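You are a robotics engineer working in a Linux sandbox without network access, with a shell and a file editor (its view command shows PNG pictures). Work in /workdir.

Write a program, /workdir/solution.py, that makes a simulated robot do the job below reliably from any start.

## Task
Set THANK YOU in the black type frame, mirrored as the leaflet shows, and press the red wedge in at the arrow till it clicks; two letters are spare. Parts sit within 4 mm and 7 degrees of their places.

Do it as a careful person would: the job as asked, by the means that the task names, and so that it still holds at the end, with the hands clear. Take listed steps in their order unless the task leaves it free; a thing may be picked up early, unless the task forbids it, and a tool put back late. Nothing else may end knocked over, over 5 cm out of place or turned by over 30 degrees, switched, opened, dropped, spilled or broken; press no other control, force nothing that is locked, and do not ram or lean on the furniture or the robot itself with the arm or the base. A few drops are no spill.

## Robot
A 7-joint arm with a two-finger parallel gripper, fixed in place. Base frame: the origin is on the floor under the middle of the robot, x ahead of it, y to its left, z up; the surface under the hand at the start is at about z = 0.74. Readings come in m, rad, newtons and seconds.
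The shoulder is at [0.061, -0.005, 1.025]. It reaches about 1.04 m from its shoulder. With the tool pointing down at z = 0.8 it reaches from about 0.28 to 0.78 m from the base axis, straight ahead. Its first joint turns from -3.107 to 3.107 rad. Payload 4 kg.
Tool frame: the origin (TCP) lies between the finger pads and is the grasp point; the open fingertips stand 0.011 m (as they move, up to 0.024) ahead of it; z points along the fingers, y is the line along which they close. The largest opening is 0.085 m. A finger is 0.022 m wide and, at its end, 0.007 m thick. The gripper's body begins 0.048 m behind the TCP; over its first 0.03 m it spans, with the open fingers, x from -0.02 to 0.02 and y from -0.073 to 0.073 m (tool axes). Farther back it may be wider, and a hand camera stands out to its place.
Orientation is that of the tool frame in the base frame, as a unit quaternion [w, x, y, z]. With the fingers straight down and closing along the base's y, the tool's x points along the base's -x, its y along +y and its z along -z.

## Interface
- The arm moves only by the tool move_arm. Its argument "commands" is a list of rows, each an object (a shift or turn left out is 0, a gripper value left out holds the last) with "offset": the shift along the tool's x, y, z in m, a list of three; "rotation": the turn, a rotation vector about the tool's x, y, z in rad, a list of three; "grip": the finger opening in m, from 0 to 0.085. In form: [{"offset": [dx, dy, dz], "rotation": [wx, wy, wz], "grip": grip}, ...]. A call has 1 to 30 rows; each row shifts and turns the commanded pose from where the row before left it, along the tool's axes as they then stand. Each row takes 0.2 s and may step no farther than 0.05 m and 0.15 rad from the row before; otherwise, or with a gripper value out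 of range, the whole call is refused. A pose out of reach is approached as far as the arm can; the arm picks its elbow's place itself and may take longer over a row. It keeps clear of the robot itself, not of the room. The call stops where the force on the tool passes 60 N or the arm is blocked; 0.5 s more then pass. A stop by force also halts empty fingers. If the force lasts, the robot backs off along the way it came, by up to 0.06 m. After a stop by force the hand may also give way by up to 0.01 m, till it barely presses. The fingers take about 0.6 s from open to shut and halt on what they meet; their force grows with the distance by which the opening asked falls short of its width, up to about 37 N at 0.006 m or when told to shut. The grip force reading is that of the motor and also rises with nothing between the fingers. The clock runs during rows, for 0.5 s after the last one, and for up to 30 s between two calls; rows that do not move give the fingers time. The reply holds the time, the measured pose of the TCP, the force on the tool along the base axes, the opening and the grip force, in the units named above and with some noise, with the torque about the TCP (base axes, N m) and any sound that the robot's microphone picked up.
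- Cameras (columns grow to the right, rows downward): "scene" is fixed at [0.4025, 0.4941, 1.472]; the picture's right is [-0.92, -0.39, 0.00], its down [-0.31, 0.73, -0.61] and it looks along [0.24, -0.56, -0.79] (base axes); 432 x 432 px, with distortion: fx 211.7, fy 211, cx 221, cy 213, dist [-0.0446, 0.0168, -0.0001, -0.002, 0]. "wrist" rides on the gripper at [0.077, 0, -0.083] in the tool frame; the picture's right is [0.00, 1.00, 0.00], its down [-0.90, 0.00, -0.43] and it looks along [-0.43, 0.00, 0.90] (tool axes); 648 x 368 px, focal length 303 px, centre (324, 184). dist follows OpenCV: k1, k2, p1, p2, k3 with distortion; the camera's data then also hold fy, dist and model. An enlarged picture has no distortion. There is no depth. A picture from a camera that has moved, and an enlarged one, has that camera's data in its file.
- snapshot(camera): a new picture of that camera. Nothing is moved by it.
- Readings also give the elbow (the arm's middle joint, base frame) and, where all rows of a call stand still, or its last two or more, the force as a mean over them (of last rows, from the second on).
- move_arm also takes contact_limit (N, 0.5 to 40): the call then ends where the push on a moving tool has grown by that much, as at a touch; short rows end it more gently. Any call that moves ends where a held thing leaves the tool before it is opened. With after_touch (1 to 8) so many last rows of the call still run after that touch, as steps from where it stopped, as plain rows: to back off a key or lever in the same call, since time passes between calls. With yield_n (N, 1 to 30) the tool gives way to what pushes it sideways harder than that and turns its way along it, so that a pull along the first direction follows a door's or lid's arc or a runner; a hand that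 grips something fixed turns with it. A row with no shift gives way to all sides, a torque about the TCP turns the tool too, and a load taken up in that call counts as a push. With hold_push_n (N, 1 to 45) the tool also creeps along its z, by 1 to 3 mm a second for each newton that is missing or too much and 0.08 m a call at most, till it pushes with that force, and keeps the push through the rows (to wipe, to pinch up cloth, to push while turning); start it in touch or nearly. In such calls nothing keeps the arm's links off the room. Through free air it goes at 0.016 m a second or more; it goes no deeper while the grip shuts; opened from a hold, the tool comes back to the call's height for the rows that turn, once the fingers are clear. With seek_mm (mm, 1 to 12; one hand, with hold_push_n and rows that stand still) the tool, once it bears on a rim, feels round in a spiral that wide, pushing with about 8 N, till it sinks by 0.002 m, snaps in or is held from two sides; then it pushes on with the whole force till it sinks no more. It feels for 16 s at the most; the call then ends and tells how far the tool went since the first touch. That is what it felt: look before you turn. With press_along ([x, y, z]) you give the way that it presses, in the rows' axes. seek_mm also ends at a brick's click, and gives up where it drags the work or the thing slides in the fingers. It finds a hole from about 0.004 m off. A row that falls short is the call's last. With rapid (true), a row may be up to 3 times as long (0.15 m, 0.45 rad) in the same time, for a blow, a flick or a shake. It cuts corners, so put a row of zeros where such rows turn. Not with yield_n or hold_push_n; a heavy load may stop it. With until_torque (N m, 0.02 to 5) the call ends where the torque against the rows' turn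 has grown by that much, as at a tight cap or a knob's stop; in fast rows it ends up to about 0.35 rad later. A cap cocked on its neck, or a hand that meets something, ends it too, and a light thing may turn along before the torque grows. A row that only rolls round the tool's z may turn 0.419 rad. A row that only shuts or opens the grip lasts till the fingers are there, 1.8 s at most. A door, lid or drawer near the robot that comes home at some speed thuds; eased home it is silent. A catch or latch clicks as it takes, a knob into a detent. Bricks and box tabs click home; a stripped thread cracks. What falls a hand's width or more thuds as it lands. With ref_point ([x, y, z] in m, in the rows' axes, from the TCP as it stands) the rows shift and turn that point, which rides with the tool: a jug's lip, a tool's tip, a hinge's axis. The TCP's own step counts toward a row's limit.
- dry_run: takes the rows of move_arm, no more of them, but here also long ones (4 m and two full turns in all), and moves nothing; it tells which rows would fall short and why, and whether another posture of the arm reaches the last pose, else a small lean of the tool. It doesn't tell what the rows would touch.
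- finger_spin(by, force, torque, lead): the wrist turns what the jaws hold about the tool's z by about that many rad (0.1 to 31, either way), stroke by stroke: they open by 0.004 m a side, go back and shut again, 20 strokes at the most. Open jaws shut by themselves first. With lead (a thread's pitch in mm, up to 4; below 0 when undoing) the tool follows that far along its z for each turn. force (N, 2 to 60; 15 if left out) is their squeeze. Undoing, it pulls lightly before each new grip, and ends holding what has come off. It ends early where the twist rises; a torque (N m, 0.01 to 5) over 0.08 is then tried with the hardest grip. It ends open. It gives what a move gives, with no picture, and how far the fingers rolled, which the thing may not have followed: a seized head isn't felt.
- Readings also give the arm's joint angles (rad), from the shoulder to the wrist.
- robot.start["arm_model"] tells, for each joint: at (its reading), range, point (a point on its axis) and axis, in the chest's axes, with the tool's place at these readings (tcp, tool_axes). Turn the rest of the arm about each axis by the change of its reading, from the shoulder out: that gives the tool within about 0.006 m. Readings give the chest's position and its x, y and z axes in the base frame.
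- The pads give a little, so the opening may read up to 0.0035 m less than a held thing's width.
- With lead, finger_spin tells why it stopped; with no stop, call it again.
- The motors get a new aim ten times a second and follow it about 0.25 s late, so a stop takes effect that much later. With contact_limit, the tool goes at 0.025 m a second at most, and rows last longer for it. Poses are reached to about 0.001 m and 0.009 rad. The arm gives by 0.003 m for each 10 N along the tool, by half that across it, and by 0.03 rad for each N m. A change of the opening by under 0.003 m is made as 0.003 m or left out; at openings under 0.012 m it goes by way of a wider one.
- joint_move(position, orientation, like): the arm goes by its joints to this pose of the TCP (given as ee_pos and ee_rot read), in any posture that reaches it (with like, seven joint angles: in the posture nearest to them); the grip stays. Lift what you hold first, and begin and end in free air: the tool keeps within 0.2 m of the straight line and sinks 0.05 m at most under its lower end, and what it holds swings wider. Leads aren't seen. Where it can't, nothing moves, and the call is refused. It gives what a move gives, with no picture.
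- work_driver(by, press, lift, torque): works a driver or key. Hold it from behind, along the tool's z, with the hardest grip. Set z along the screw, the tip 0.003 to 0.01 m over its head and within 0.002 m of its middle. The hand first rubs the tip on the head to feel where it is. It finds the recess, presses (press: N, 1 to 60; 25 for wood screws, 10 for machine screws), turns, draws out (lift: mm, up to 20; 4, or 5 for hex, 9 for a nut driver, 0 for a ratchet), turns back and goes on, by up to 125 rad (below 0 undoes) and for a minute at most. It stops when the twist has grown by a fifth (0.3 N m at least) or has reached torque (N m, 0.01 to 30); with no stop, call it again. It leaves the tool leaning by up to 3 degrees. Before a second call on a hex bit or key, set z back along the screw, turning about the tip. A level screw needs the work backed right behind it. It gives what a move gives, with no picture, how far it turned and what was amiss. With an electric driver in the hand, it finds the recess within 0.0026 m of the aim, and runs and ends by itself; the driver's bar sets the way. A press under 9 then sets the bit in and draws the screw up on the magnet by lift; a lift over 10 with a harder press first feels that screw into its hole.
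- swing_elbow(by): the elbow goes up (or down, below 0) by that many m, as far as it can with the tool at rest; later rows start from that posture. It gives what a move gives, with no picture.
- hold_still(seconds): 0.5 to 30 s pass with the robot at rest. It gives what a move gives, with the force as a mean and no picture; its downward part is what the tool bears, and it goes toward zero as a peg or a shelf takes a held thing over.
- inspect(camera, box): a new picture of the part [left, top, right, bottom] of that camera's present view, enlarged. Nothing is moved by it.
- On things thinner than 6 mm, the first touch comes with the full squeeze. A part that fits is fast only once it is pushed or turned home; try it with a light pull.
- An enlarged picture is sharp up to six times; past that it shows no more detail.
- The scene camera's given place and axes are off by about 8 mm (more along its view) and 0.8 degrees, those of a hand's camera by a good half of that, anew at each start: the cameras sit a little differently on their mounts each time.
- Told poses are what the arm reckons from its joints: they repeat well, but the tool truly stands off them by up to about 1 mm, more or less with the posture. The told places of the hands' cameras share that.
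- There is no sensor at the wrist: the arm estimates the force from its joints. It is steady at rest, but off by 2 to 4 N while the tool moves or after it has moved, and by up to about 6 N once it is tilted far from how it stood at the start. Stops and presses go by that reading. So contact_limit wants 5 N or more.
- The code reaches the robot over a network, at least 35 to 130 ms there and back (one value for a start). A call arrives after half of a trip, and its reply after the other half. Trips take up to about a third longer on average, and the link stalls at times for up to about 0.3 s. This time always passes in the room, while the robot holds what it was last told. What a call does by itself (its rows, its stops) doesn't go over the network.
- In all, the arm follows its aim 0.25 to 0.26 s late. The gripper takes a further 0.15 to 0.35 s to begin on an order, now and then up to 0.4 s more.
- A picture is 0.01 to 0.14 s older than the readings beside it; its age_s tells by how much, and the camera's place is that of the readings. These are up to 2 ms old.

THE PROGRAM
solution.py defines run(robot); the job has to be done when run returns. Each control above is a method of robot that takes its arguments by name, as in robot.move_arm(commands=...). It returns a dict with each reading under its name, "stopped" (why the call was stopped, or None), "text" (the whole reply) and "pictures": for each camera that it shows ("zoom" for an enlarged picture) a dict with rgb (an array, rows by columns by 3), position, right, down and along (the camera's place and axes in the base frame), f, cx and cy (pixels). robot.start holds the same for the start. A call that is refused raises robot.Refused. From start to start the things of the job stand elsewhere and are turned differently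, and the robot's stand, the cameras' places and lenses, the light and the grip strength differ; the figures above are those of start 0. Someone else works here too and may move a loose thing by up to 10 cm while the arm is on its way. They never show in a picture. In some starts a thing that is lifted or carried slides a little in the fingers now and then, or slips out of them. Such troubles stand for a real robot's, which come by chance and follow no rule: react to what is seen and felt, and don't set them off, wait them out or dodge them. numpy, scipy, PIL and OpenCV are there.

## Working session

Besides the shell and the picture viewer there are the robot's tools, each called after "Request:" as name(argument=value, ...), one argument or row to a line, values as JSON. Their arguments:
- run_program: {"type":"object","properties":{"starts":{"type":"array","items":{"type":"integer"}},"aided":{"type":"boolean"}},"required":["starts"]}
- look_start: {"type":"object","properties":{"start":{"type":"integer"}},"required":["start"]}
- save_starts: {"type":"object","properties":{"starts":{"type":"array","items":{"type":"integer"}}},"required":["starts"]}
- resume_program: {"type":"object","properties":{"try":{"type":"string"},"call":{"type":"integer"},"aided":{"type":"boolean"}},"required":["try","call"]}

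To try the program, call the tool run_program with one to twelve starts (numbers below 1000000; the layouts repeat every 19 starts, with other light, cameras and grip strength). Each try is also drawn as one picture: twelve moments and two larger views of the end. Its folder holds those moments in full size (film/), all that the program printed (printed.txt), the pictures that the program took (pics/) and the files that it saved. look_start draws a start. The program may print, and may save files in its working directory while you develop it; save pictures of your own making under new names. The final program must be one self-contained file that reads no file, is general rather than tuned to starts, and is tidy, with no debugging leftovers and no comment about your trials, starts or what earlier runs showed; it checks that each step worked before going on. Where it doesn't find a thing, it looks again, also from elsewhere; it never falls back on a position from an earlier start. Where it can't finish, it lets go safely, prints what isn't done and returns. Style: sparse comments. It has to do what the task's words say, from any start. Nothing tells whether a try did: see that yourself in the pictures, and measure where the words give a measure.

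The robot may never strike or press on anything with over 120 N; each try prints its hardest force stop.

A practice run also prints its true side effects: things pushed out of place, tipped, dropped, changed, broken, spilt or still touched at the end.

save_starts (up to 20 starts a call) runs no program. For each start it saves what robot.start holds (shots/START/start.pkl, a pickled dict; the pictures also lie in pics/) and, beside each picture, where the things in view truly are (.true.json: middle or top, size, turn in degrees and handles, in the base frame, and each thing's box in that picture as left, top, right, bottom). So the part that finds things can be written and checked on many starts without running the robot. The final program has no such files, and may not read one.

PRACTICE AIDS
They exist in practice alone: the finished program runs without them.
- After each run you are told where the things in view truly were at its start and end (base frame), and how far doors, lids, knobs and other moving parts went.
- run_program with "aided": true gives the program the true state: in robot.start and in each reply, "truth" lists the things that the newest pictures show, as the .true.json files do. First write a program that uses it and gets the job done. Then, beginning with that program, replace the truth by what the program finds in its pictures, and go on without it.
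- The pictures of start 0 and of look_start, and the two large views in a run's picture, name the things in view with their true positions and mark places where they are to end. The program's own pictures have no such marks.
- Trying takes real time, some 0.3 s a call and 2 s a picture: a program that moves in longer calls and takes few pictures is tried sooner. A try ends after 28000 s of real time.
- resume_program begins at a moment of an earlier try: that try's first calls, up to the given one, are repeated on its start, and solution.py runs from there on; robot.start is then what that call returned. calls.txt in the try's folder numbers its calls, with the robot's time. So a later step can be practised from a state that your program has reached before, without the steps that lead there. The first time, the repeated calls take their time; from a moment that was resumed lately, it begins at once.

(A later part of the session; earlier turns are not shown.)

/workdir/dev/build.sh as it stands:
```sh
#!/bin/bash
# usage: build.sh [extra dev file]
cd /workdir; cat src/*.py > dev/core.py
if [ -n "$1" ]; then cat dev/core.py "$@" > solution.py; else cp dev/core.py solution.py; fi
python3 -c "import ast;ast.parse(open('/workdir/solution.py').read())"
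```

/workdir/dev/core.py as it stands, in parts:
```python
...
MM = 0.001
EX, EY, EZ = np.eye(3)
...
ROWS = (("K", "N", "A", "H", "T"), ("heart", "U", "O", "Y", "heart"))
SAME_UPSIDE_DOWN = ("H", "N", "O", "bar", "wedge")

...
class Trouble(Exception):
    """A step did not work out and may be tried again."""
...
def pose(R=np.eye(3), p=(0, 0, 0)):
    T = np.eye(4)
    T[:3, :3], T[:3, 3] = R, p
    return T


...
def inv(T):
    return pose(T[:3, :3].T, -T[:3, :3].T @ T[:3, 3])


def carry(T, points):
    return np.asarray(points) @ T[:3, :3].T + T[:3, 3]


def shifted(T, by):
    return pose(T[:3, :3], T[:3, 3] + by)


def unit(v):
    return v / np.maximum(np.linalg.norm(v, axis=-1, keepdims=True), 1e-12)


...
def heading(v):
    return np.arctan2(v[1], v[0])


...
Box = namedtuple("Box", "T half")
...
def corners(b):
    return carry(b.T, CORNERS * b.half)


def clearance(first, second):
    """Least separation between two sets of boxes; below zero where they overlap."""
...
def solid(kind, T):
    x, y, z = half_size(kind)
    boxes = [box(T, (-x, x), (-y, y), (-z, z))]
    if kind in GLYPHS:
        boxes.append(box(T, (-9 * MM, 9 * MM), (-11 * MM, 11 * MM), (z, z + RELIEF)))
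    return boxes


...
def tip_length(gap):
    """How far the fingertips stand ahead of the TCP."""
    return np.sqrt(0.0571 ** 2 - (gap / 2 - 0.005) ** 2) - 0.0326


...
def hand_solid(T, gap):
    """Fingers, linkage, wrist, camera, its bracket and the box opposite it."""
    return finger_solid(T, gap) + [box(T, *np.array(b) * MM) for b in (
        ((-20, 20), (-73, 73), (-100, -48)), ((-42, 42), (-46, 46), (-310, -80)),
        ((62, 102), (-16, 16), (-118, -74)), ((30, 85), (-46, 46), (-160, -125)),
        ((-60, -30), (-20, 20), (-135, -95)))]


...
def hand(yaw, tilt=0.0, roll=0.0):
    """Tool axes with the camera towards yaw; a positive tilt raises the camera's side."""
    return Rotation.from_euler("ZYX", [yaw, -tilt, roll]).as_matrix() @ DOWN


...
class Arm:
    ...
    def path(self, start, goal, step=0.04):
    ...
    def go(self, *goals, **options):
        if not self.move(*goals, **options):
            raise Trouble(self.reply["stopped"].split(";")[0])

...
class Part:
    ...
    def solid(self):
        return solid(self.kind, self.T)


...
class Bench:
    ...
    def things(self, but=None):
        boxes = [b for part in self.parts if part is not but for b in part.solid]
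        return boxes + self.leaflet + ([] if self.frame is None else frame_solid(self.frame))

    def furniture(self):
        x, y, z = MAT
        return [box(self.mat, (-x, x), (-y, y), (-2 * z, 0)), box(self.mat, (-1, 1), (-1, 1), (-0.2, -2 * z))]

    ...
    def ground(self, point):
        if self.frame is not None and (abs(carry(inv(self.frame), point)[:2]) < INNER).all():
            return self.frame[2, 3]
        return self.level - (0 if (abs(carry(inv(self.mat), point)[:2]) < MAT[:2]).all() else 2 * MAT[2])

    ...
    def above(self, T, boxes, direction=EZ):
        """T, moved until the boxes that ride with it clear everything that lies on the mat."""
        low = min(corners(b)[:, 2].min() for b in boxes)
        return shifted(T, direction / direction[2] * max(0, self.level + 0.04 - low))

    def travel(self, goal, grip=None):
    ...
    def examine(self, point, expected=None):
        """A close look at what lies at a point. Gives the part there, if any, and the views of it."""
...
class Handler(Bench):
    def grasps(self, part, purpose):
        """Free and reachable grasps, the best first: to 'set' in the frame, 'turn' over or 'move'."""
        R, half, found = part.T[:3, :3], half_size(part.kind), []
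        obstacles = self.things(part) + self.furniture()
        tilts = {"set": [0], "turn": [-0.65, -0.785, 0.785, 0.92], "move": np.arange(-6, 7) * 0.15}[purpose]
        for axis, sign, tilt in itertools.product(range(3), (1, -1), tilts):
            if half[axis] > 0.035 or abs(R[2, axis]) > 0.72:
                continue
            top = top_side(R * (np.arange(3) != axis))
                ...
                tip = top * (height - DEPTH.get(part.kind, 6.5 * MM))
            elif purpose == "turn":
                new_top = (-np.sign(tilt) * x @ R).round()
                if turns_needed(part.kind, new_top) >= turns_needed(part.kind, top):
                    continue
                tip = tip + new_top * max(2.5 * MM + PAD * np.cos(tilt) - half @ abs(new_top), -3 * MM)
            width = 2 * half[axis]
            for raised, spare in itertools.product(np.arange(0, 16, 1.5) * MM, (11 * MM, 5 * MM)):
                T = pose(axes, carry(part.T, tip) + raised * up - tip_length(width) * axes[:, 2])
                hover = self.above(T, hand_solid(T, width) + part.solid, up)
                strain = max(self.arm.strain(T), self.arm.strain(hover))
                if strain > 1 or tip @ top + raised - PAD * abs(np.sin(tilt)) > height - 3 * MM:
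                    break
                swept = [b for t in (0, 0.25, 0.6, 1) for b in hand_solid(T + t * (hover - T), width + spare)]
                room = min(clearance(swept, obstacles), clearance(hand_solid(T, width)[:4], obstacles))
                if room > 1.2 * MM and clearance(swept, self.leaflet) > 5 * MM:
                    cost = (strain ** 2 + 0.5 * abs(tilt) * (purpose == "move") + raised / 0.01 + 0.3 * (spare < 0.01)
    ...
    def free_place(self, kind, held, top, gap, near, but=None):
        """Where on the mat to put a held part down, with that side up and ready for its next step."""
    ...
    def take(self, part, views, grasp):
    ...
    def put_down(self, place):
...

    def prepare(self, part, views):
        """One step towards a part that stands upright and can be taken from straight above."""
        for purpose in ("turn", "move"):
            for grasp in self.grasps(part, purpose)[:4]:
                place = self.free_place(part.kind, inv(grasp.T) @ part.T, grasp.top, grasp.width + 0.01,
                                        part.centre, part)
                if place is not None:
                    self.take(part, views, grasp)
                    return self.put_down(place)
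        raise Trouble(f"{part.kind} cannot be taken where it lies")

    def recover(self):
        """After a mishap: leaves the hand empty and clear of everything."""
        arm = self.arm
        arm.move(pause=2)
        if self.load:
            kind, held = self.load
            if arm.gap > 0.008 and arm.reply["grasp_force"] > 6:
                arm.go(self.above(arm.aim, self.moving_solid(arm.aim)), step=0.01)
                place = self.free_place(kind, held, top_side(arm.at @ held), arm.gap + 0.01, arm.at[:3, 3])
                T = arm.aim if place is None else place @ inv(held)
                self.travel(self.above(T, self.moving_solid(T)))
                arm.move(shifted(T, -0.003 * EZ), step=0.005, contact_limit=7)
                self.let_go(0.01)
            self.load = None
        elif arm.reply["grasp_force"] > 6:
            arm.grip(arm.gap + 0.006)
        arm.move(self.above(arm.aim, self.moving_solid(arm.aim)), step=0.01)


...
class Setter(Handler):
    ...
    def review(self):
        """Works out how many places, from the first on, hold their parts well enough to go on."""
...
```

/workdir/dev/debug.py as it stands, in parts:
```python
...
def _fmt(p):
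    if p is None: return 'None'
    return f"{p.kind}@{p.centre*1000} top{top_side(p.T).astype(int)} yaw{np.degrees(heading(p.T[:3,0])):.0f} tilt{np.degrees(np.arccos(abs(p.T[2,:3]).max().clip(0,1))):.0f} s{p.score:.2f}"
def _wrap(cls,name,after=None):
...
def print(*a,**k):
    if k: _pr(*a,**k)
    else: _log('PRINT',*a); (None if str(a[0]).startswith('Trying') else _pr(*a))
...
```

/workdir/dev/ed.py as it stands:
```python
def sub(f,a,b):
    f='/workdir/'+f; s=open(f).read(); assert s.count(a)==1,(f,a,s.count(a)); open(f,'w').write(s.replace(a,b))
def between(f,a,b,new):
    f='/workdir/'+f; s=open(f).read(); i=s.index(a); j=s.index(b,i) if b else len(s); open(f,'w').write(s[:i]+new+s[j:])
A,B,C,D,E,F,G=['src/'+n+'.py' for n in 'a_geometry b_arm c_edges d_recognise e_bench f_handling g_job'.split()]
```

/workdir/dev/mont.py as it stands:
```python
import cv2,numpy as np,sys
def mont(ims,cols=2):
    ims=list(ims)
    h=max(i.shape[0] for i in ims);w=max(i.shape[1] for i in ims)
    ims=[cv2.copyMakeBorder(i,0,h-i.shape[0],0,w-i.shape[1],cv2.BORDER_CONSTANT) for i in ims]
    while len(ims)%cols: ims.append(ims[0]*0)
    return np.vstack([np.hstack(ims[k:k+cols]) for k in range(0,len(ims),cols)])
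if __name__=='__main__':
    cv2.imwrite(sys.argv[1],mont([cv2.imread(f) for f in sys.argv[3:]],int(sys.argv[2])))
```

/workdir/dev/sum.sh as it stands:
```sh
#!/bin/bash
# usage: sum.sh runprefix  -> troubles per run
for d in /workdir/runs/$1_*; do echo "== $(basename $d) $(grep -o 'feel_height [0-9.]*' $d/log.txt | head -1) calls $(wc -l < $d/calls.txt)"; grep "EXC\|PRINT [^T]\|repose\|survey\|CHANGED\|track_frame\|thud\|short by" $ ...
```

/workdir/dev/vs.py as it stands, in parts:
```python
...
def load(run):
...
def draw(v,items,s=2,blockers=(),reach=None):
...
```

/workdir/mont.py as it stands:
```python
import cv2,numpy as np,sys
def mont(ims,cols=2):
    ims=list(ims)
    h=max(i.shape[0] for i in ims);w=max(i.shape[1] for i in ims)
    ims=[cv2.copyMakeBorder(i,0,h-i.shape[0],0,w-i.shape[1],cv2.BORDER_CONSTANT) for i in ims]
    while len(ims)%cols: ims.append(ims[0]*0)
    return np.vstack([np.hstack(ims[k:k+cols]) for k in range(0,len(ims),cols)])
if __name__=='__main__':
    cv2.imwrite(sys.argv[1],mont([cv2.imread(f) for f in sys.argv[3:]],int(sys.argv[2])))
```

Request:
run_program(
  starts=[6,9,11,12,13,15,18],
)

```text
start 6: the program ran to its end; ended at 777 s after 483 calls; force stops 0; side effects: none; picture: runs/014_start6/film.png
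truly, at the start (base frame, m): letter t type block middle [0.584, -0.204, 0.762], turned 90.0 degrees; letter h type block middle [0.749, -0.068, 0.762], turned 117.0 degrees; letter a type block middle [0.732, -0.411, 0.762], turned -121.0 degrees; letter n type block middle [0.64, 0.28, 0.762], turned -7.0 degrees; letter k type block middle [0.736, -0.141, 0.762], turned -102.0 degrees; heart type block middle [0.741, -0.265, 0.762], turned 96.0 degrees; letter y type block middle [0.753, 0.024, 0.762], turned 150.0 degrees; letter o type block middle [0.598, -0.449, 0.762], turned 43.0 degrees; letter u type block middle [0.767, 0.21, 0.762], turned -158.0 degrees; heart type block middle [0.573, 0.046, 0.762], turned 15.0 degrees; spacing bar middle [0.544, 0.259, 0.758], turned -1.0 degrees; spacing bar middle [0.47, -0.221, 0.758], turned 172.0 degrees; red locking wedge middle [0.481, -0.144, 0.757], turned -19.0 degrees; letter e type block middle [0.605, -0.3, 0.762], turned -94.0 degrees; letter v type block middle [0.68, -0.23, 0.762], turned -85.0 degrees; black type frame middle [0.615, -0.085, 0.758], turned -90.0 degrees
truly, at the end (base frame, m): letter t type block middle [0.652, -0.131, 0.767], turned -90.0 degrees; letter h type block middle [0.652, -0.107, 0.767], turned 90.0 degrees; letter a type block middle [0.652, -0.083, 0.767], turned -90.0 degrees; letter n type block middle [0.652, -0.059, 0.767], turned -90.0 degrees; letter k type block middle [0.652, -0.035, 0.767], turned -90.0 degrees; heart type block middle [0.608, -0.132, 0.767], turned -90.0 degrees; letter y type block middle [0.608, -0.107, 0.767], turned -90.0 degrees; letter o type block middle [0.608, -0.083, 0.767], turned 90.0 degrees; letter u type block middle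 [0.608, -0.059, 0.767], turned -90.0 degrees; heart type block middle [0.608, -0.035, 0.767], turned -90.0 degrees; spacing bar middle [0.586, -0.084, 0.763], turned -90.0 degrees; spacing bar middle [0.63, -0.084, 0.763], turned 90.0 degrees; red locking wedge middle [0.571, -0.084, 0.766], turned 90.0 degrees; black type frame middle [0.615, -0.084, 0.758], turned -90.0 degrees; green project board middle [0.615, -0.085, 0.745], turned -90.0 degrees; letter v type block middle [0.68, -0.23, 0.762], turned -85.0 degrees
THANK YOU is set and the wedge has clicked in.

start 9: the program ran to its end; ended at 929 s after 544 calls; force stops 0; side effects: none; picture: runs/014_start9/film.png
truly, at the start (base frame, m): letter t type block middle [0.744, -0.217, 0.762], turned 73.0 degrees; letter h type block middle [0.625, 0.038, 0.762], turned 33.0 degrees; letter a type block middle [0.688, -0.314, 0.762], turned -151.0 degrees; letter n type block middle [0.684, 0.293, 0.762], turned -59.0 degrees; letter k type block middle [0.76, -0.007, 0.762], turned 76.0 degrees; heart type block middle [0.763, -0.307, 0.762], turned 173.0 degrees; letter y type block middle [0.745, 0.108, 0.762], turned -105.0 degrees; letter o type block middle [0.747, -0.372, 0.762], turned 91.0 degrees; letter u type block middle [0.745, 0.239, 0.762], turned 71.0 degrees; heart type block middle [0.743, -0.086, 0.762], turned 82.0 degrees; spacing bar middle [0.554, 0.146, 0.758], turned -78.0 degrees; spacing bar middle [0.428, -0.115, 0.754], turned 52.0 degrees; red locking wedge middle [0.506, -0.157, 0.757], turned -64.0 degrees; letter e type block middle [0.605, -0.3, 0.762], turned -94.0 degrees
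truly, at the end (base frame, m): letter t type block middle [0.652, -0.133, 0.767], turned -90.0 degrees; letter h type block middle [0.652, -0.108, 0.767], turned 90.0 degrees; letter a type block middle [0.652, -0.084, 0.767], turned -90.0 degrees; letter n type block middle [0.652, -0.06, 0.767], turned -90.0 degrees; letter k type block middle [0.652, -0.036, 0.767], turned -90.0 degrees; heart type block middle [0.608, -0.132, 0.767], turned -90.0 degrees; letter y type block middle [0.608, -0.108, 0.767], turned -90.0 degrees; letter o type block middle [0.608, -0.084, 0.767], turned -90.0 degrees; letter u type block middle [0.608, -0.06, 0.767], turned -90.0 degrees; heart type block middle [0.608, -0.036, 0.767], turned -90.0 degrees; spacing bar middle [0.63, -0.085, 0.763], turned -90.0 degrees; spacing bar middle [0.538, -0.181, 0.76], turned -88.0 degrees; red locking wedge middle [0.502, -0.156, 0.757], turned -70.0 degrees; letter e type block middle [0.605, -0.3, 0.762], turned -94.0 degrees; letter v type block middle [0.68, -0.23, 0.762], turned -85.0 degrees; black type frame middle [0.615, -0.085, 0.758], turned -90.0 degrees
Stopping: no more headway
Not set: bar, wedge
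The wedge has not clicked in.

start 11: the program ran to its end; ended at 933 s after 547 calls; force stops 0; side effects: none; picture: runs/014_start11/film.png
truly, at the start (base frame, m): letter t type block middle [0.603, -0.213, 0.762], turned 56.0 degrees; letter h type block middle [0.729, 0.023, 0.762], turned -80.0 degrees; letter a type block middle [0.763, -0.341, 0.762], turned -104.0 degrees; letter n type block middle [0.631, 0.24, 0.762], turned 48.0 degrees; letter k type block middle [0.727, -0.222, 0.762], turned -104.0 degrees; heart type block middle [0.745, -0.28, 0.762], turned -87.0 degrees; letter y type block middle [0.569, 0.03, 0.762], turned 119.0 degrees; letter o type block middle [0.729, -0.404, 0.762], turned -12.0 degrees; letter u type block middle [0.577, 0.272, 0.762], turned 179.0 degrees; heart type block middle [0.719, -0.034, 0.762], turned -33.0 degrees; spacing bar middle [0.543, 0.273, 0.758], turned 92.0 degrees; spacing bar middle [0.544, -0.351, 0.758], turned -99.0 degrees; red locking wedge middle [0.401, -0.039, 0.747], turned 77.0 degrees; letter e type block middle [0.605, -0.3, 0.762], turned -94.0 degrees; letter v type block middle [0.68, -0.23, 0.762], turned -85.0 degrees; black type frame middle [0.615, -0.085, 0.758], turned -90.0 degrees
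truly, at the end (base frame, m): letter t type block middle [0.652, -0.132, 0.767], turned -90.0 degrees; letter h type block middle [0.652, -0.108, 0.767], turned -90.0 degrees; letter a type block middle [0.652, -0.084, 0.767], turned -90.0 degrees; letter n type block middle [0.652, -0.06, 0.767], turned 90.0 degrees; letter k type block middle [0.652, -0.036, 0.767], turned -90.0 degrees; heart type block middle [0.608, -0.132, 0.767], turned -90.0 degrees; letter y type block middle [0.608, -0.108, 0.767], turned -90.0 degrees; letter o type block middle [0.608, -0.084, 0.767], turned -90.0 degrees; letter u type block middle [0.608, -0.06, 0.767], turned -90.0 degrees; heart type block middle [0.608, -0.036, 0.767], turned -90.0 degrees; spacing bar middle [0.586, -0.084, 0.763], turned 90.0 degrees; spacing bar middle [0.63, -0.085, 0.763], turned -90.0 degrees; red locking wedge middle [0.571, -0.085, 0.766], turned 91.0 degrees; black type frame middle [0.615, -0.085, 0.758], turned -90.0 degrees; green project board middle [0.615, -0.085, 0.745], turned -90.0 degrees; letter v type block middle [0.68, -0.23, 0.762], turned -85.0 degrees
THANK YOU is set and the wedge has clicked in.

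start 12: the program ran to its end; ended at 779 s after 479 calls; force stops 0; side effects: none; picture: runs/014_start12/film.png
truly, at the start (base frame, m): letter t type block middle [0.63, -0.159, 0.762], turned -25.0 degrees; letter h type block middle [0.729, 0.062, 0.762], turned -177.0 degrees; letter a type block middle [0.751, -0.267, 0.762], turned -165.0 degrees; letter n type block middle [0.744, 0.285, 0.762], turned -67.0 degrees; letter k type block middle [0.731, -0.2, 0.762], turned -30.0 degrees; heart type block middle [0.721, -0.053, 0.762], turned -71.0 degrees; letter y type block middle [0.713, 0.11, 0.762], turned -79.0 degrees; letter o type block middle [0.761, -0.34, 0.762], turned -81.0 degrees; letter u type block middle [0.603, 0.312, 0.762], turned 68.0 degrees; heart type block middle [0.66, 0.1, 0.762], turned -93.0 degrees; spacing bar middle [0.436, 0.199, 0.754], turned 64.0 degrees; spacing bar middle [0.45, -0.131, 0.757], turned -148.0 degrees; red locking wedge middle [0.501, 0.013, 0.757], turned -11.0 degrees; black type frame middle [0.615, -0.035, 0.758], turned -90.0 degrees; green project board middle [0.615, -0.035, 0.745], turned -90.0 degrees; letter v type block middle [0.68, -0.18, 0.762], turned -85.0 degrees
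truly, at the end (base frame, m): letter t type block middle [0.652, -0.083, 0.767], turned -90.0 degrees; letter h type block middle [0.652, -0.058, 0.767], turned -90.0 degrees; letter a type block middle [0.652, -0.034, 0.767], turned -90.0 degrees; letter n type block middle [0.652, -0.01, 0.767], turned -90.0 degrees; letter k type block middle [0.652, 0.014, 0.767], turned -90.0 degrees; heart type block middle [0.608, -0.083, 0.767], turned -90.0 degrees; letter y type block middle [0.608, -0.058, 0.767], turned -90.0 degrees; letter o type block middle [0.608, -0.034, 0.767], turned 90.0 degrees; letter u type block middle [0.608, -0.01, 0.767], turned -90.0 degrees; heart type block middle [0.608, 0.014, 0.767], turned -90.0 degrees; spacing bar middle [0.63, -0.035, 0.763], turned 90.0 degrees; spacing bar middle [0.586, -0.035, 0.763], turned -90.0 degrees; red locking wedge middle [0.571, -0.035, 0.766], turned -90.0 degrees; black type frame middle [0.615, -0.035, 0.758], turned -90.0 degrees; green project board middle [0.615, -0.035, 0.745], turned -90.0 degrees; letter v type block middle [0.68, -0.18, 0.762], turned -85.0 degrees
THANK YOU is set and the wedge has clicked in.

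start 13: the program ran to its end; ended at 826 s after 529 calls; force stops 0; side effects: none; picture: runs/014_start13/film.png
truly, at the start (base frame, m): letter t type block middle [0.731, -0.275, 0.762], turned 52.0 degrees; letter h type block middle [0.728, -0.156, 0.762], turned -80.0 degrees; letter a type block middle [0.752, -0.538, 0.762], turned 126.0 degrees; letter n type block middle [0.637, 0.126, 0.762], turned 91.0 degrees; letter k type block middle [0.605, -0.062, 0.762], turned -45.0 degrees; heart type block middle [0.73, -0.334, 0.762], turned -94.0 degrees; letter y type block middle [0.605, 0.03, 0.762], turned -88.0 degrees; letter o type block middle [0.746, -0.475, 0.762], turned 86.0 degrees; letter u type block middle [0.568, 0.168, 0.762], turned -72.0 degrees; heart type block middle [0.737, 0.027, 0.762], turned -102.0 degrees; spacing bar middle [0.543, -0.018, 0.758], turned 86.0 degrees; spacing bar middle [0.55, -0.512, 0.758], turned 124.0 degrees; red locking wedge middle [0.462, -0.192, 0.757], turned 95.0 degrees
truly, at the end (base frame, m): letter t type block middle [0.652, -0.232, 0.767], turned -90.0 degrees; letter h type block middle [0.652, -0.208, 0.767], turned -90.0 degrees; letter a type block middle [0.652, -0.184, 0.767], turned -90.0 degrees; letter n type block middle [0.652, -0.16, 0.767], turned 90.0 degrees; letter k type block middle [0.652, -0.136, 0.767], turned -90.0 degrees; heart type block middle [0.608, -0.232, 0.767], turned -90.0 degrees; letter y type block middle [0.608, -0.208, 0.767], turned -90.0 degrees; letter o type block middle [0.608, -0.184, 0.767], turned -90.0 degrees; letter u type block middle [0.608, -0.16, 0.767], turned -90.0 degrees; heart type block middle [0.608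, -0.136, 0.767], turned -90.0 degrees; spacing bar middle [0.63, -0.184, 0.763], turned 90.0 degrees; spacing bar middle [0.586, -0.184, 0.763], turned 90.0 degrees; red locking wedge middle [0.571, -0.184, 0.766], turned -90.0 degrees; black type frame middle [0.615, -0.185, 0.758], turned -90.0 degrees; green project board middle [0.615, -0.185, 0.745], turned -90.0 degrees; letter v type block middle [0.68, -0.33, 0.762], turned -85.0 degrees
THANK YOU is set and the wedge has clicked in.

start 15: the program ran to its end; ended at 862 s after 538 calls; force stops 0; side effects: none; picture: runs/014_start15/film.png
truly, at the start (base frame, m): letter t type block middle [0.739, -0.277, 0.762], turned 69.0 degrees; letter h type block middle [0.75, -0.115, 0.762], turned -159.0 degrees; letter a type block middle [0.667, -0.453, 0.762], turned 174.0 degrees; letter n type block middle [0.603, 0.223, 0.762], turned -121.0 degrees; letter k type block middle [0.729, 0.073, 0.762], turned -116.0 degrees; heart type block middle [0.68, -0.35, 0.762], turned -83.0 degrees; letter y type block middle [0.75, 0.001, 0.762], turned 108.0 degrees; letter o type block middle [0.751, -0.462, 0.762], turned -171.0 degrees; letter u type block middle [0.726, 0.184, 0.762], turned 151.0 degrees; heart type block middle [0.687, -0.016, 0.762], turned 176.0 degrees; spacing bar middle [0.467, 0.055, 0.758], turned 12.0 degrees; spacing bar middle [0.441, -0.334, 0.755], turned 124.0 degrees; red locking wedge middle [0.534, -0.276, 0.757], turned 179.0 degrees; pack of backing boards middle [0.55, 0.555, 0.749], turned -2.0 degrees
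truly, at the end (base frame, m): letter t type block middle [0.652, -0.182, 0.767], turned -90.0 degrees; letter h type block middle [0.652, -0.158, 0.767], turned -90.0 degrees; letter a type block middle [0.652, -0.134, 0.767], turned -90.0 degrees; letter n type block middle [0.652, -0.11, 0.767], turned -90.0 degrees; letter k type block middle [0.652, -0.086, 0.767], turned -90.0 degrees; heart type block middle [0.608, -0.182, 0.767], turned -90.0 degrees; letter y type block middle [0.608, -0.158, 0.767], turned -90.0 degrees; letter o type block middle [0.608, -0.134, 0.767], turned 90.0 degrees; letter u type block middle [0.608, -0.11, 0.767], turned -90.0 degrees; heart type block middle [0.608, -0.086, 0.767], turned -90.0 degrees; spacing bar middle [0.586, -0.135, 0.763], turned 90.0 degrees; spacing bar middle [0.63, -0.134, 0.763], turned 90.0 degrees; red locking wedge middle [0.571, -0.135, 0.766], turned 90.0 degrees; black type frame middle [0.615, -0.135, 0.758], turned -90.0 degrees; green project board middle [0.615, -0.135, 0.745], turned -90.0 degrees; letter v type block middle [0.68, -0.28, 0.762], turned -85.0 degrees
THANK YOU is set and the wedge has clicked in.

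start 18: the program ran to its end; ended at 915 s after 565 calls; force stops 0; side effects: none; picture: runs/014_start18/film.png
truly, at the start (base frame, m): letter t type block middle [0.654, -0.3, 0.762], turned 64.0 degrees; letter h type block middle [0.719, 0.003, 0.762], turned 12.0 degrees; letter a type block middle [0.712, -0.406, 0.762], turned 175.0 degrees; letter n type block middle [0.584, 0.268, 0.762], turned 29.0 degrees; letter k type block middle [0.75, 0.083, 0.762], turned 17.0 degrees; heart type block middle [0.752, -0.105, 0.762], turned -100.0 degrees; letter y type block middle [0.576, 0.102, 0.762], turned -109.0 degrees; letter o type block middle [0.715, -0.36, 0.762], turned -113.0 degrees; letter u type block middle [0.748, 0.179, 0.762], turned 79.0 degrees; heart type block middle [0.601, -0.197, 0.762], turned -96.0 degrees; spacing bar middle [0.467, 0.084, 0.758], turned -72.0 degrees; spacing bar middle [0.503, -0.246, 0.758], turned -32.0 degrees; red locking wedge middle [0.424, -0.094, 0.747], turned -75.0 degrees; pack of backing boards middle [0.55, 0.605, 0.749], turned -2.0 degrees
truly, at the end (base frame, m): letter t type block middle [0.652, -0.132, 0.767], turned -90.0 degrees; letter h type block middle [0.652, -0.108, 0.767], turned 90.0 degrees; letter a type block middle [0.652, -0.084, 0.767], turned -90.0 degrees; letter n type block middle [0.652, -0.06, 0.767], turned -90.0 degrees; letter k type block middle [0.652, -0.035, 0.767], turned -90.0 degrees; heart type block middle [0.608, -0.132, 0.767], turned -90.0 degrees; letter y type block middle [0.608, -0.108, 0.767], turned -90.0 degrees; letter o type block middle [0.608, -0.083, 0.767], turned 90.0 degrees; letter u type block middle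 [0.608, -0.059, 0.767], turned -90.0 degrees; heart type block middle [0.608, -0.035, 0.767], turned -90.0 degrees; spacing bar middle [0.586, -0.084, 0.763], turned -90.0 degrees; spacing bar middle [0.63, -0.084, 0.763], turned -90.0 degrees; red locking wedge middle [0.571, -0.084, 0.766], turned 90.0 degrees; black type frame middle [0.615, -0.084, 0.758], turned -90.0 degrees; green project board middle [0.615, -0.085, 0.745], turned -90.0 degrees; letter v type block middle [0.68, -0.23, 0.762], turned -85.0 degrees
THANK YOU is set and the wedge has clicked in.
```

```bash
cd /workdir; dev/sum.sh 014 170 30; grep -v "tip \[" runs/014_start9/log.txt | tail -70 | cut -c1-220
```

```text
== 014_start11 feel_height 755.22 calls 547
[58] track_frame moved 1.1 [615.82 -85.59] -90.10 (0.6s)
[394] track_frame moved 1.2 [614.83 -86.14] -90.28 (0.2s)
[407] track_frame moved 1.4 [615.93 -85.24] -90.05 (0.0s)
[435]   load CHANGED [-0.24 -0.16  1.71] [-0.   5.2  0. ]
[526]   load CHANGED [ 1.55 -0.18  2.88] [-0.   5.9 -0. ]
== 014_start12 feel_height 755.02 calls 479
[459]   load CHANGED [0.43 0.01 1.73] [-0.   3.5 -0. ]
== 014_start13 feel_height 754.92 calls 529
[86] track_frame moved 1.1 [ 615.46 -184.94] -90.05 (0.1s)
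[214]   EXC take Trouble('the fingers missed bar') [0. 0. 0.] [-3.4, -1.3, 2.4]
== 014_start15 feel_height 755.02 calls 538
[358]   EXC take Trouble('heart is no longer where it was') [-0.12  0.92 -0.04] [0.7, -1.6, 1.2]
[426]   EXC fill Trouble('stopped in row 6: the held thing left the tool') [0. 0. 0.] [0.1, 0.2, 0.2]
== 014_start18 feel_height 755.12 calls 565
[90]   EXC fill Trouble('stopped in row 9: the held thing left the tool') [0. 0. 0.] [-0.5, 1.3, -0.7]
[114]   EXC fill Trouble('N does not go down') [-0.06 -0.4   3.03] [-2.9, -1.0, 5.0]
[521]   load CHANGED [-0.97  0.06  2.04] [ 0.   2.2 -0. ]
== 014_start6 feel_height 754.22 calls 483
[463]   load CHANGED [-0.12 -0.1   2.26] [0.  2.2 0. ]
== 014_start9 feel_height 755.12 calls 544
[121]   load CHANGED [-1.09  0.29  2.79] [ 0.  -0.4 -0. ]
[295]   load CHANGED [-1.19  0.24 -0.55] [ 0.   0.2 -0. ]
[311]   EXC fill Trouble('stopped in row 4: the held thing left the tool') [0. 0. 0.] [0.4, -0.4, -1.4]
[331]   load CHANGED [-1.26  0.3  -0.54] [-0.   0.3 -0. ]
[355]   load CHANGED [-2.17  0.41  0.25] [-0.   1.1  0. ]
[442]   EXC fill Trouble('stopped in row 5: the held thing left the tool') [0. 0. 0.] [0.3, 1.2, -1.9]
[456]   EXC fill Trouble('bar cannot be taken where it lies') [-0.04 -0.03 -0.21] [1.2, 1.1, -1.6]
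[471]   EXC fill Trouble('bar cannot be taken where it lies') [-0.36  0.29 -0.47] [1.9, 0.7, 0.0]
[485]   EXC fill Trouble('bar cannot be taken where it lies') [-0.36 -0.32  0.09] [1.1, 0.2, -0.9]
[499]   EXC fill Trouble('bar cannot be taken where it lies') [-0.27  0.22  0.56] [0.7, -0.2, -0.5]
[514]   EXC fill Trouble('bar cannot be taken where it lies') [-1.    0.87 -0.05] [1.6, 0.6, -0.1]
[528]   EXC fill Trouble('bar cannot be taken where it lies') [-0.99  1.1   0.31] [2.0, 0.9, -2.1]
[542]   EXC fill Trouble('bar cannot be taken where it lies') [-0.74  0.31  0.63] [2.1, 1.3, -1.3]
[542] PRINT Stopping: no more headway
[544] PRINT Not set: bar, wedge
[295]   load CHANGED [-1.19  0.24 -0.55] [ 0.   0.2 -0. ]
[301] put_down O@[ 489.79 -264.49  760.35] top[0 0 1] yaw-30 tilt1 s0.00 (0.1s)
[303] examine O [ 0.49 -0.26  0.76] -> O@[ 488.59 -265.69  760.12] top[0 0 1] yaw150 tilt0 s0.91 nv1 (0.6s)
[310] take O@[ 488.36 -265.85  760.12] top[0 0 1] yaw150 tilt0 s0.91 ang [-30.  -0.  -0.] w30 o41 gap30.0 strain0.00 (0.2s)
[311]   !! move_arm stopped in row 4: the held thing left the tool; th [] [0.539, -0.1895, 0.8278] [0.4, -0.4, -1.4]
[311]   EXC fill Trouble('stopped in row 4: the held thing left the tool') [0. 0. 0.] [0.4, -0.4, -1.4]
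[311] PRINT Trying again: stopped in row 4: the held thing left the tool
[313] recover  (0.0s)
[318] review K | N | A | H | T | ba | he | U (3.4s)
[322] examine O [ 0.51 -0.23  0.76] -> O@[ 512.32 -231.23  760.12] top[0 0 1] yaw137 tilt0 s0.88 nv1 (0.8s)
[329] take O@[ 512.21 -231.38  760.12] top[0 0 1] yaw137 tilt0 s0.88 ang [-43.  -0.  -0.] w30 o41 gap30.0 strain0.00 (0.2s)
[331]   load CHANGED [-1.26  0.3  -0.54] [-0.   0.3 -0. ]
[343] review K | N | A | H | T | ba | he | U | O (3.8s)
[345] examine Y [0.74 0.11 0.76] -> Y@[744.54 108.18 760.12] top[0 0 1] yaw-105 tilt0 s0.82 nv1 (0.8s)
[353] take Y@[744.43 108.41 760.12] top[0 0 1] yaw-105 tilt0 s0.82 ang [-105.    0.    0.] w30 o41 gap30.0 strain0.61 (0.1s)
[355]   load CHANGED [-2.17  0.41  0.25] [-0.   1.1  0. ]
[366] review K | N | A | H | T | ba | he | U | O | Y (3.9s)
[368] examine heart [ 0.76 -0.31  0.76] -> heart@[ 762.58 -307.11  760.12] top[0 0 1] yaw173 tilt0 s0.88 nv1 (0.9s)
[375] take heart@[ 762.56 -307.22  760.12] top[0 0 1] yaw173 tilt0 s0.88 ang [-7. 17.  0.] w30 o41 gap30.0 strain0.24 (0.1s)
[381] put_down heart@[ 515.16 -234.81  760.03] top[0 0 1] yaw60 tilt0 s0.00 (0.1s)
[383] examine heart [ 0.52 -0.23  0.76] -> heart@[ 514.52 -234.86  760.12] top[0 0 1] yaw60 tilt0 s0.87 nv1 (0.6s)
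[389] take heart@[ 514.27 -234.86  760.12] top[0 0 1] yaw60 tilt0 s0.87 ang [-120.    0.    0.] w30 o41 gap30.0 strain0.00 (0.2s)
[407] review K | N | A | H | T | ba d(-0.0 1.4 0.0) a0 s0.84 | he | U | O | Y | he (4.3s)
[414] examine bar [ 0.43 -0.11  0.74] -> bar@[ 427.96 -114.8   754.64] top[0 0 1] yaw-128 tilt9 s0.71 nv3 (7.3s)
[421] take bar@[ 427.91 -115.09  754.23] top[0 0 1] yaw-128 tilt9 s0.71 ang [ 50. -12.  -7.] w14 o25 gap14.1 strain0.00 (0.2s)
[427] put_down bar@[ 515.26 -264.44  757.9 ] top[0 0 1] yaw60 tilt0 s0.00 (0.1s)
[435] examine bar [ 0.52 -0.26  0.76] -> bar@[ 514.59 -264.73  758.12] top[0 0 1] yaw-120 tilt0 s0.73 nv3 (1.9s)
[441] take bar@[ 514.51 -264.77  758.12] top[0 0 1] yaw-120 tilt0 s0.73 ang [-120.   -0.    0.] w14 o25 gap14.1 strain0.00 (0.3s)
[442]   !! move_arm stopped in row 5: the held thing left the tool; th [] [0.5613, -0.1255, 0.8237] [0.3, 1.2, -1.9]
[442]   EXC fill Trouble('stopped in row 5: the held thing left the tool') [0. 0. 0.] [0.3, 1.2, -1.9]
[442] PRINT Trying again: stopped in row 5: the held thing left the tool
[444] recover  (0.0s)
[448] review K | N | A | H | T | ba | he | U | O | Y | he (4.3s)
[456] examine bar [ 0.54 -0.18  0.75] -> bar@[ 537.24 -181.04  759.33] top[0 0 1] yaw-88 tilt26 s0.66 nv3 (9.7s)
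[456]   EXC fill Trouble('bar cannot be taken where it lies') [-0.04 -0.03 -0.21] [1.2, 1.1, -1.6]
[456] PRINT Trying again: bar cannot be taken where it lies
[458] recover  (0.0s)
[462] review K | N | A | H | T | ba | he | U | O | Y | he (4.0s)
[471] examine bar [ 0.54 -0.18  0.76] -> bar@[ 537.25 -181.14  759.27] top[0 0 1] yaw-88 tilt26 s0.65 nv3 (10.0s)
[471]   EXC fill Trouble('bar cannot be taken where it lies') [-0.36  0.29 -0.47] [1.9, 0.7, 0.0]
[471] PRINT Trying again: bar cannot be taken where it lies
[473] recover  (0.0s)
[477] review K | N | A | H | T | ba | he | U | O | Y | he (4.2s)
[485] examine bar [ 0.54 -0.18  0.76] -> bar@[ 537.26 -181.18  759.6 ] top[0 0 1] yaw-88 tilt26 s0.65 nv3 (9.8s)
[485]   EXC fill Trouble('bar cannot be taken where it lies') [-0.36 -0.32  0.09] [1.1, 0.2, -0.9]
[485] PRINT Trying again: bar cannot be taken where it lies
[487] recover  (0.0s)
[491] review K | N | A | H | T | ba | he | U | O | Y | he (4.2s)
[499] examine bar [ 0.54 -0.18  0.76] -> bar@[ 537.1  -181.23  759.31] top[0 0 1] yaw-88 tilt26 s0.66 nv3 (9.6s)
[499]   EXC fill Trouble('bar cannot be taken where it lies') [-0.27  0.22  0.56] [0.7, -0.2, -0.5]
[499] PRINT Trying again: bar cannot be taken where it lies
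[501] recover  (0.0s)
[505] review K | N | A | H | T | ba | he | U | O | Y | he (4.2s)
[514] examine bar [ 0.54 -0.18  0.76] -> bar@[ 537.18 -181.16  759.35] top[0 0 1] yaw-88 tilt26 s0.65 nv3 (10.0s)
[514]   EXC fill Trouble('bar cannot be taken where it lies') [-1.    0.87 -0.05] [1.6, 0.6, -0.1]
[514] PRINT Trying again: bar cannot be taken where it lies
[516] recover  (0.0s)
[520] review K | N | A | H | T | ba | he | U | O | Y | he (4.0s)
[528] examine bar [ 0.54 -0.18  0.76] -> bar@[ 537.23 -181.27  759.13] top[0 0 1] yaw-88 tilt26 s0.66 nv3 (9.8s)
[528]   EXC fill Trouble('bar cannot be taken where it lies') [-0.99  1.1   0.31] [2.0, 0.9, -2.1]
[528] PRINT Trying again: bar cannot be taken where it lies
[530] recover  (0.0s)
[534] review K | N | A | H | T | ba | he | U | O | Y | he (4.2s)
[542] examine bar [ 0.54 -0.18  0.76] -> bar@[ 537.22 -181.19  759.75] top[0 0 1] yaw-88 tilt26 s0.65 nv3 (9.7s)
[542]   EXC fill Trouble('bar cannot be taken where it lies') [-0.74  0.31  0.63] [2.1, 1.3, -1.3]
[542] PRINT Trying again: bar cannot be taken where it lies
[542] PRINT Stopping: no more headway
[544] recover  (0.0s)
[544] PRINT Not set: bar, wedge
[544] PRINT The wedge has not clicked in.
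```

```bash
cd /workdir; cat > dev/t_v.py <<'E'
import sys,re; sys.path.insert(0,'/workdir/dev')
from vs import *
run=sys.argv[1]; lo,hi=map(int,sys.argv[2:4])
V=load(run); ims=[]
for n,v in V.items():
    if lo<=n<=hi:
        later=[V[k] for k in V if k>hi][:1] or [v]
        ims.append(draw(v,[(p.kind,p.T) for p in later[0].parts] if len(sys.argv)>4 else [],s=1))
import math
w=2; rows=[np.hstack([cv2.resize(i,(648,368)) for i in (ims[k:k+w]+[np.zeros_like(ims[0])]*w)[:w]]) for k in range(0,len(ims),w)]
cv2.imwrite('/workdir/v/t.png',np.vstack(rows)); print(len(ims))
E
python3 dev/t_v.py 014_start9 447 457
```

```text
5
```

View /workdir/v/t.png

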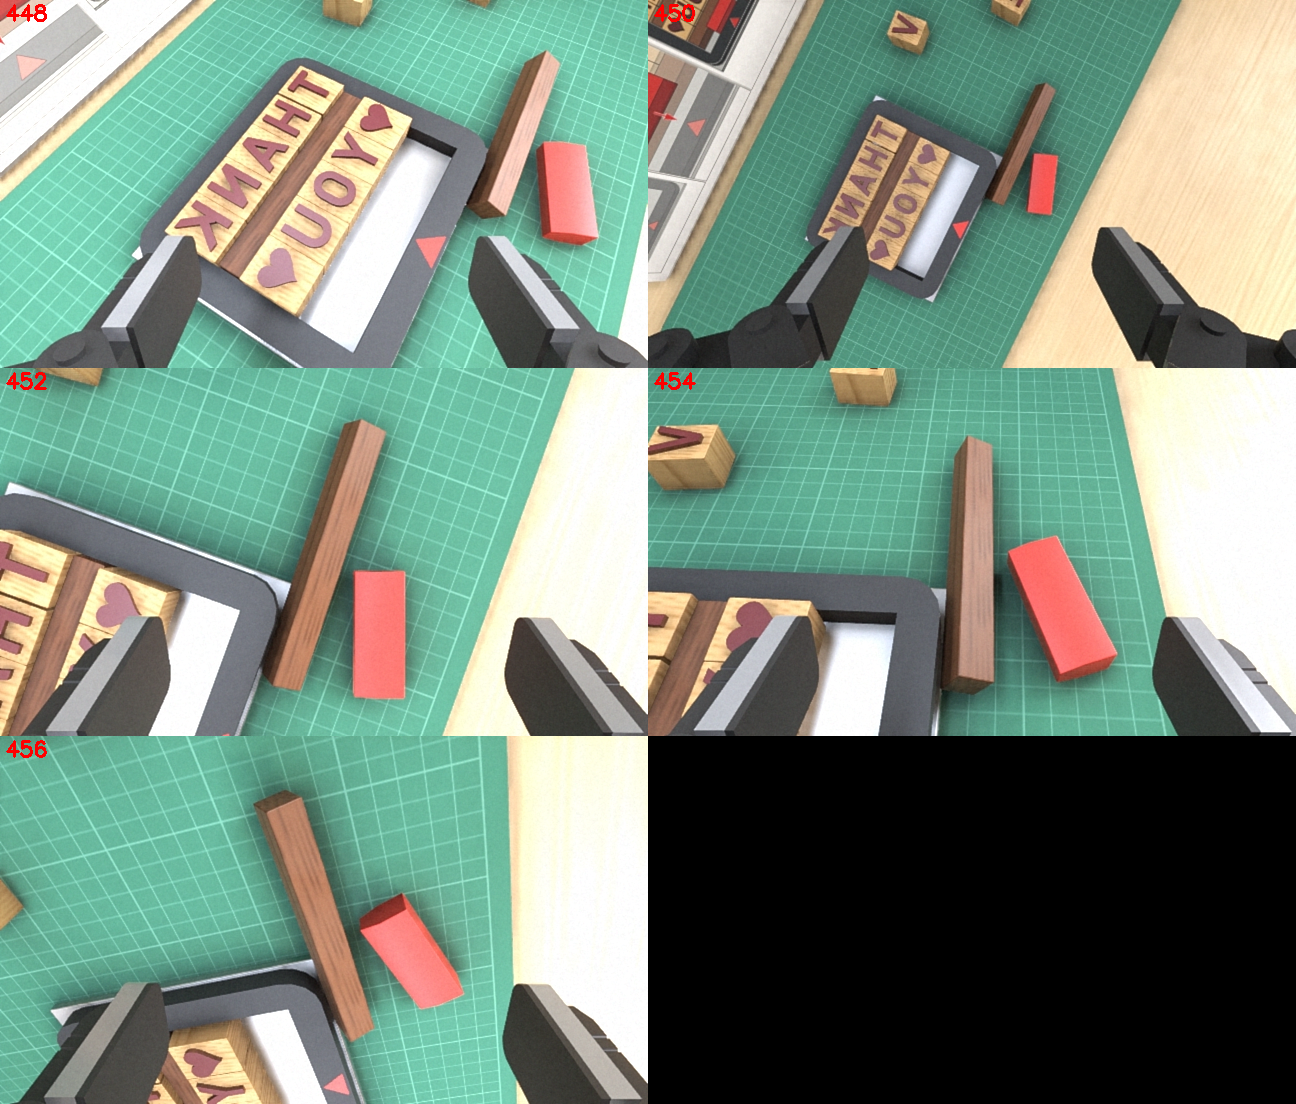

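```bash
cd /workdir; python3 - <<'E'
import sys; sys.path.insert(0,'/workdir/dev')
from ed import *
sub(F,'''    def grasps(self, part, purpose):''','''    def grasps(self, part, purpose, along=0.0):''')
sub(F,'''T = pose(axes, carry(part.T, tip) + raised * up - tip_length(width) * axes[:, 2])''','''T = pose(axes, carry(part.T, tip + along * EX) + raised * up - tip_length(width) * axes[:, 2])''')
between(F,'    def prepare(self, part, views):','    def recover(self):','''    def relocate(self, part, views):
        """One step towards a part that stands upright and in the open; tells whether there was a way."""
        spots = (0, 0.02, -0.02, 0.04, -0.04) if part.kind == "bar" else (0,)
        for along, purpose in itertools.product(spots, ("turn", "move")):
            for grasp in self.grasps(part, purpose, along)[:4]:
                place = self.free_place(part.kind, inv(grasp.T) @ part.T, grasp.top, grasp.width + 0.01,
                                        part.centre, part)
                if place is not None:
                    self.take(part, views, grasp)
                    self.put_down(place)
                    return True
        return False

    def shove(self, part):
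        """Pushes a part with the shut fingertips to where there is more room round it."""
        obstacles, points, options = self.things(part), corners(part.solid[0]), []
        ways = [s * unit(axis * (1, 1, 0)) for axis in part.T[:3, :3].T if abs(axis[2]) < 0.75 for s in (1, -1)]
        for way, distance in itertools.product(ways, (0.012, 0.025, 0.05)):
            track = [solid(part.kind, shifted(part.T, way * distance * t + 2 * MM * EZ))[0] for t in (0.3, 0.6, 1)]
            if clearance(track, obstacles) < -1.5 * MM or self.ground(track[-1].T[:3, 3]) < self.ground(part.centre):
                continue
            behind = part.centre + way * (((points - part.centre) @ way).min() - 0.017)
            for aside, quarter, dip in itertools.product((0, 7, -7), range(4), (9, 6, 3)):
                tip = behind * (1, 1, 0) + np.cross(EZ, way) * aside * MM + (points[:, 2].max() - dip * MM) * EZ
                start = pose(hand(heading(way) + quarter * np.pi / 2), tip + tip_length(0) * EZ)
                end = shifted(start, way * (distance + 0.008))
                swept = [b for t in (0, 0.3, 0.6, 1) for b in hand_solid(start + t * (end - start), 0)]
                strain = max(self.arm.strain(start), self.arm.strain(end))
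                if strain < 1 and clearance(swept, obstacles + self.furniture()) > 1.5 * MM:
                    gain = distance + min(clearance(track[-1:], obstacles), 0.02)
                    options.append((strain + abs(aside) / 10 - dip / 6 - 40 * gain, start, end, way * distance))
        if not options:
            raise Trouble(f"{part.kind} cannot be taken where it lies")
        _, start, end, shift = min(options, key=lambda option: option[0])
        self.travel(self.above(start, hand_solid(start, 0)), grip=0)
        self.arm.go(start, end, step=0.004, contact_limit=8)
        part.T = shifted(part.T, shift)
        self.arm.go(self.above(end, hand_solid(end, 0)), step=0.015)

    def prepare(self, part, views):
        """Turns or moves a part that cannot be set as it lies; if it is hemmed in, makes room first."""
        if self.relocate(part, views):
            return
        gaps = {other: clearance(other.solid, part.solid) for other in self.parts
                if other is not part and other.slot is None and other.kind not in SPARE}
        for other in sorted(gaps, key=gaps.get):
            if gaps[other] < 0.02:
                other, views = self.examine(other.centre, other)
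                if other is None or self.relocate(other, views):
                    return
        self.shove(part)

''')
sub(A,'''SAME_UPSIDE_DOWN =''','''SPARE = ("E", "V")
SAME_UPSIDE_DOWN =''')
E
cat >> dev/debug.py <<'E'
_wrap(Handler,'shove',lambda s,r,p:_fmt(p))
E
cat > dev/resume.py <<'E'


# ---- dev only: take the bearings from an earlier run
def _bearings(self):
    run_,n_=open('/workdir/dev/resume.txt').read().split()
    V=_pk.load(open(f'/workdir/runs/{run_}/views.pkl','rb'))
    n,rgb,f,c,tool,lens,gap,bal,frame,mat,leaf,parts,ld=[v for v in V if v[0]<=int(n_)][-1]
    self.lens,self.balance,self.frame,self.mat,self.leaflet=lens,bal,frame,mat,[Box(*b) for b in leaf]
    self.parts=[Part(k,T,.7) for k,T,s in parts]
    self.review()
Setter.get_bearings=_bearings
E
echo "014_start9 450" > dev/resume.txt; dev/build.sh dev/debug.py dev/resume.py; sed -n 448,452p runs/014_start9/calls.txt | cut -c1-200
```

```text
448 704.7 s inspect
449 710.5 s move_arm
450 710.6 s snapshot
451 713.2 s move_arm
452 713.2 s inspect
```

Request:
resume_program(
  try="014_start9",
  call=450,
  aided=true,
)

```text
start 9: the program ran to its end; ended at 1028 s after 163 calls; force stops 0; side effects: none; picture: runs/015_start9/film.png
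truly, at the start (base frame, m): letter t type block middle [0.744, -0.217, 0.762], turned 73.0 degrees; letter h type block middle [0.625, 0.038, 0.762], turned 33.0 degrees; letter a type block middle [0.688, -0.314, 0.762], turned -151.0 degrees; letter n type block middle [0.684, 0.293, 0.762], turned -59.0 degrees; letter k type block middle [0.76, -0.007, 0.762], turned 76.0 degrees; heart type block middle [0.763, -0.307, 0.762], turned 173.0 degrees; letter y type block middle [0.745, 0.108, 0.762], turned -105.0 degrees; letter o type block middle [0.747, -0.372, 0.762], turned 91.0 degrees; letter u type block middle [0.745, 0.239, 0.762], turned 71.0 degrees; heart type block middle [0.743, -0.086, 0.762], turned 82.0 degrees; spacing bar middle [0.554, 0.146, 0.758], turned -78.0 degrees; spacing bar middle [0.428, -0.115, 0.754], turned 52.0 degrees; red locking wedge middle [0.506, -0.157, 0.757], turned -64.0 degrees; letter e type block middle [0.605, -0.3, 0.762], turned -94.0 degrees
truly, at the end (base frame, m): letter t type block middle [0.652, -0.133, 0.767], turned -90.0 degrees; letter h type block middle [0.652, -0.108, 0.767], turned 90.0 degrees; letter a type block middle [0.652, -0.084, 0.767], turned -90.0 degrees; letter n type block middle [0.652, -0.06, 0.767], turned -90.0 degrees; letter k type block middle [0.652, -0.036, 0.767], turned -90.0 degrees; heart type block middle [0.608, -0.132, 0.767], turned -90.0 degrees; letter y type block middle [0.608, -0.108, 0.767], turned -90.0 degrees; letter o type block middle [0.608, -0.084, 0.767], turned -90.0 degrees; letter u type block middle [0.608, -0.06, 0.767], turned -90.0 degrees; heart type block middle [0.608, -0.036, 0.767], turned -90.0 degrees; spacing bar middle [0.63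, -0.085, 0.763], turned -90.0 degrees; spacing bar middle [0.586, -0.084, 0.763], turned 90.0 degrees; red locking wedge middle [0.571, -0.085, 0.766], turned 90.0 degrees; black type frame middle [0.615, -0.085, 0.758], turned -90.0 degrees; green project board middle [0.615, -0.085, 0.745], turned -90.0 degrees; letter v type block middle [0.68, -0.23, 0.762], turned -85.0 degrees
THANK YOU is set and the wedge has clicked in.
```

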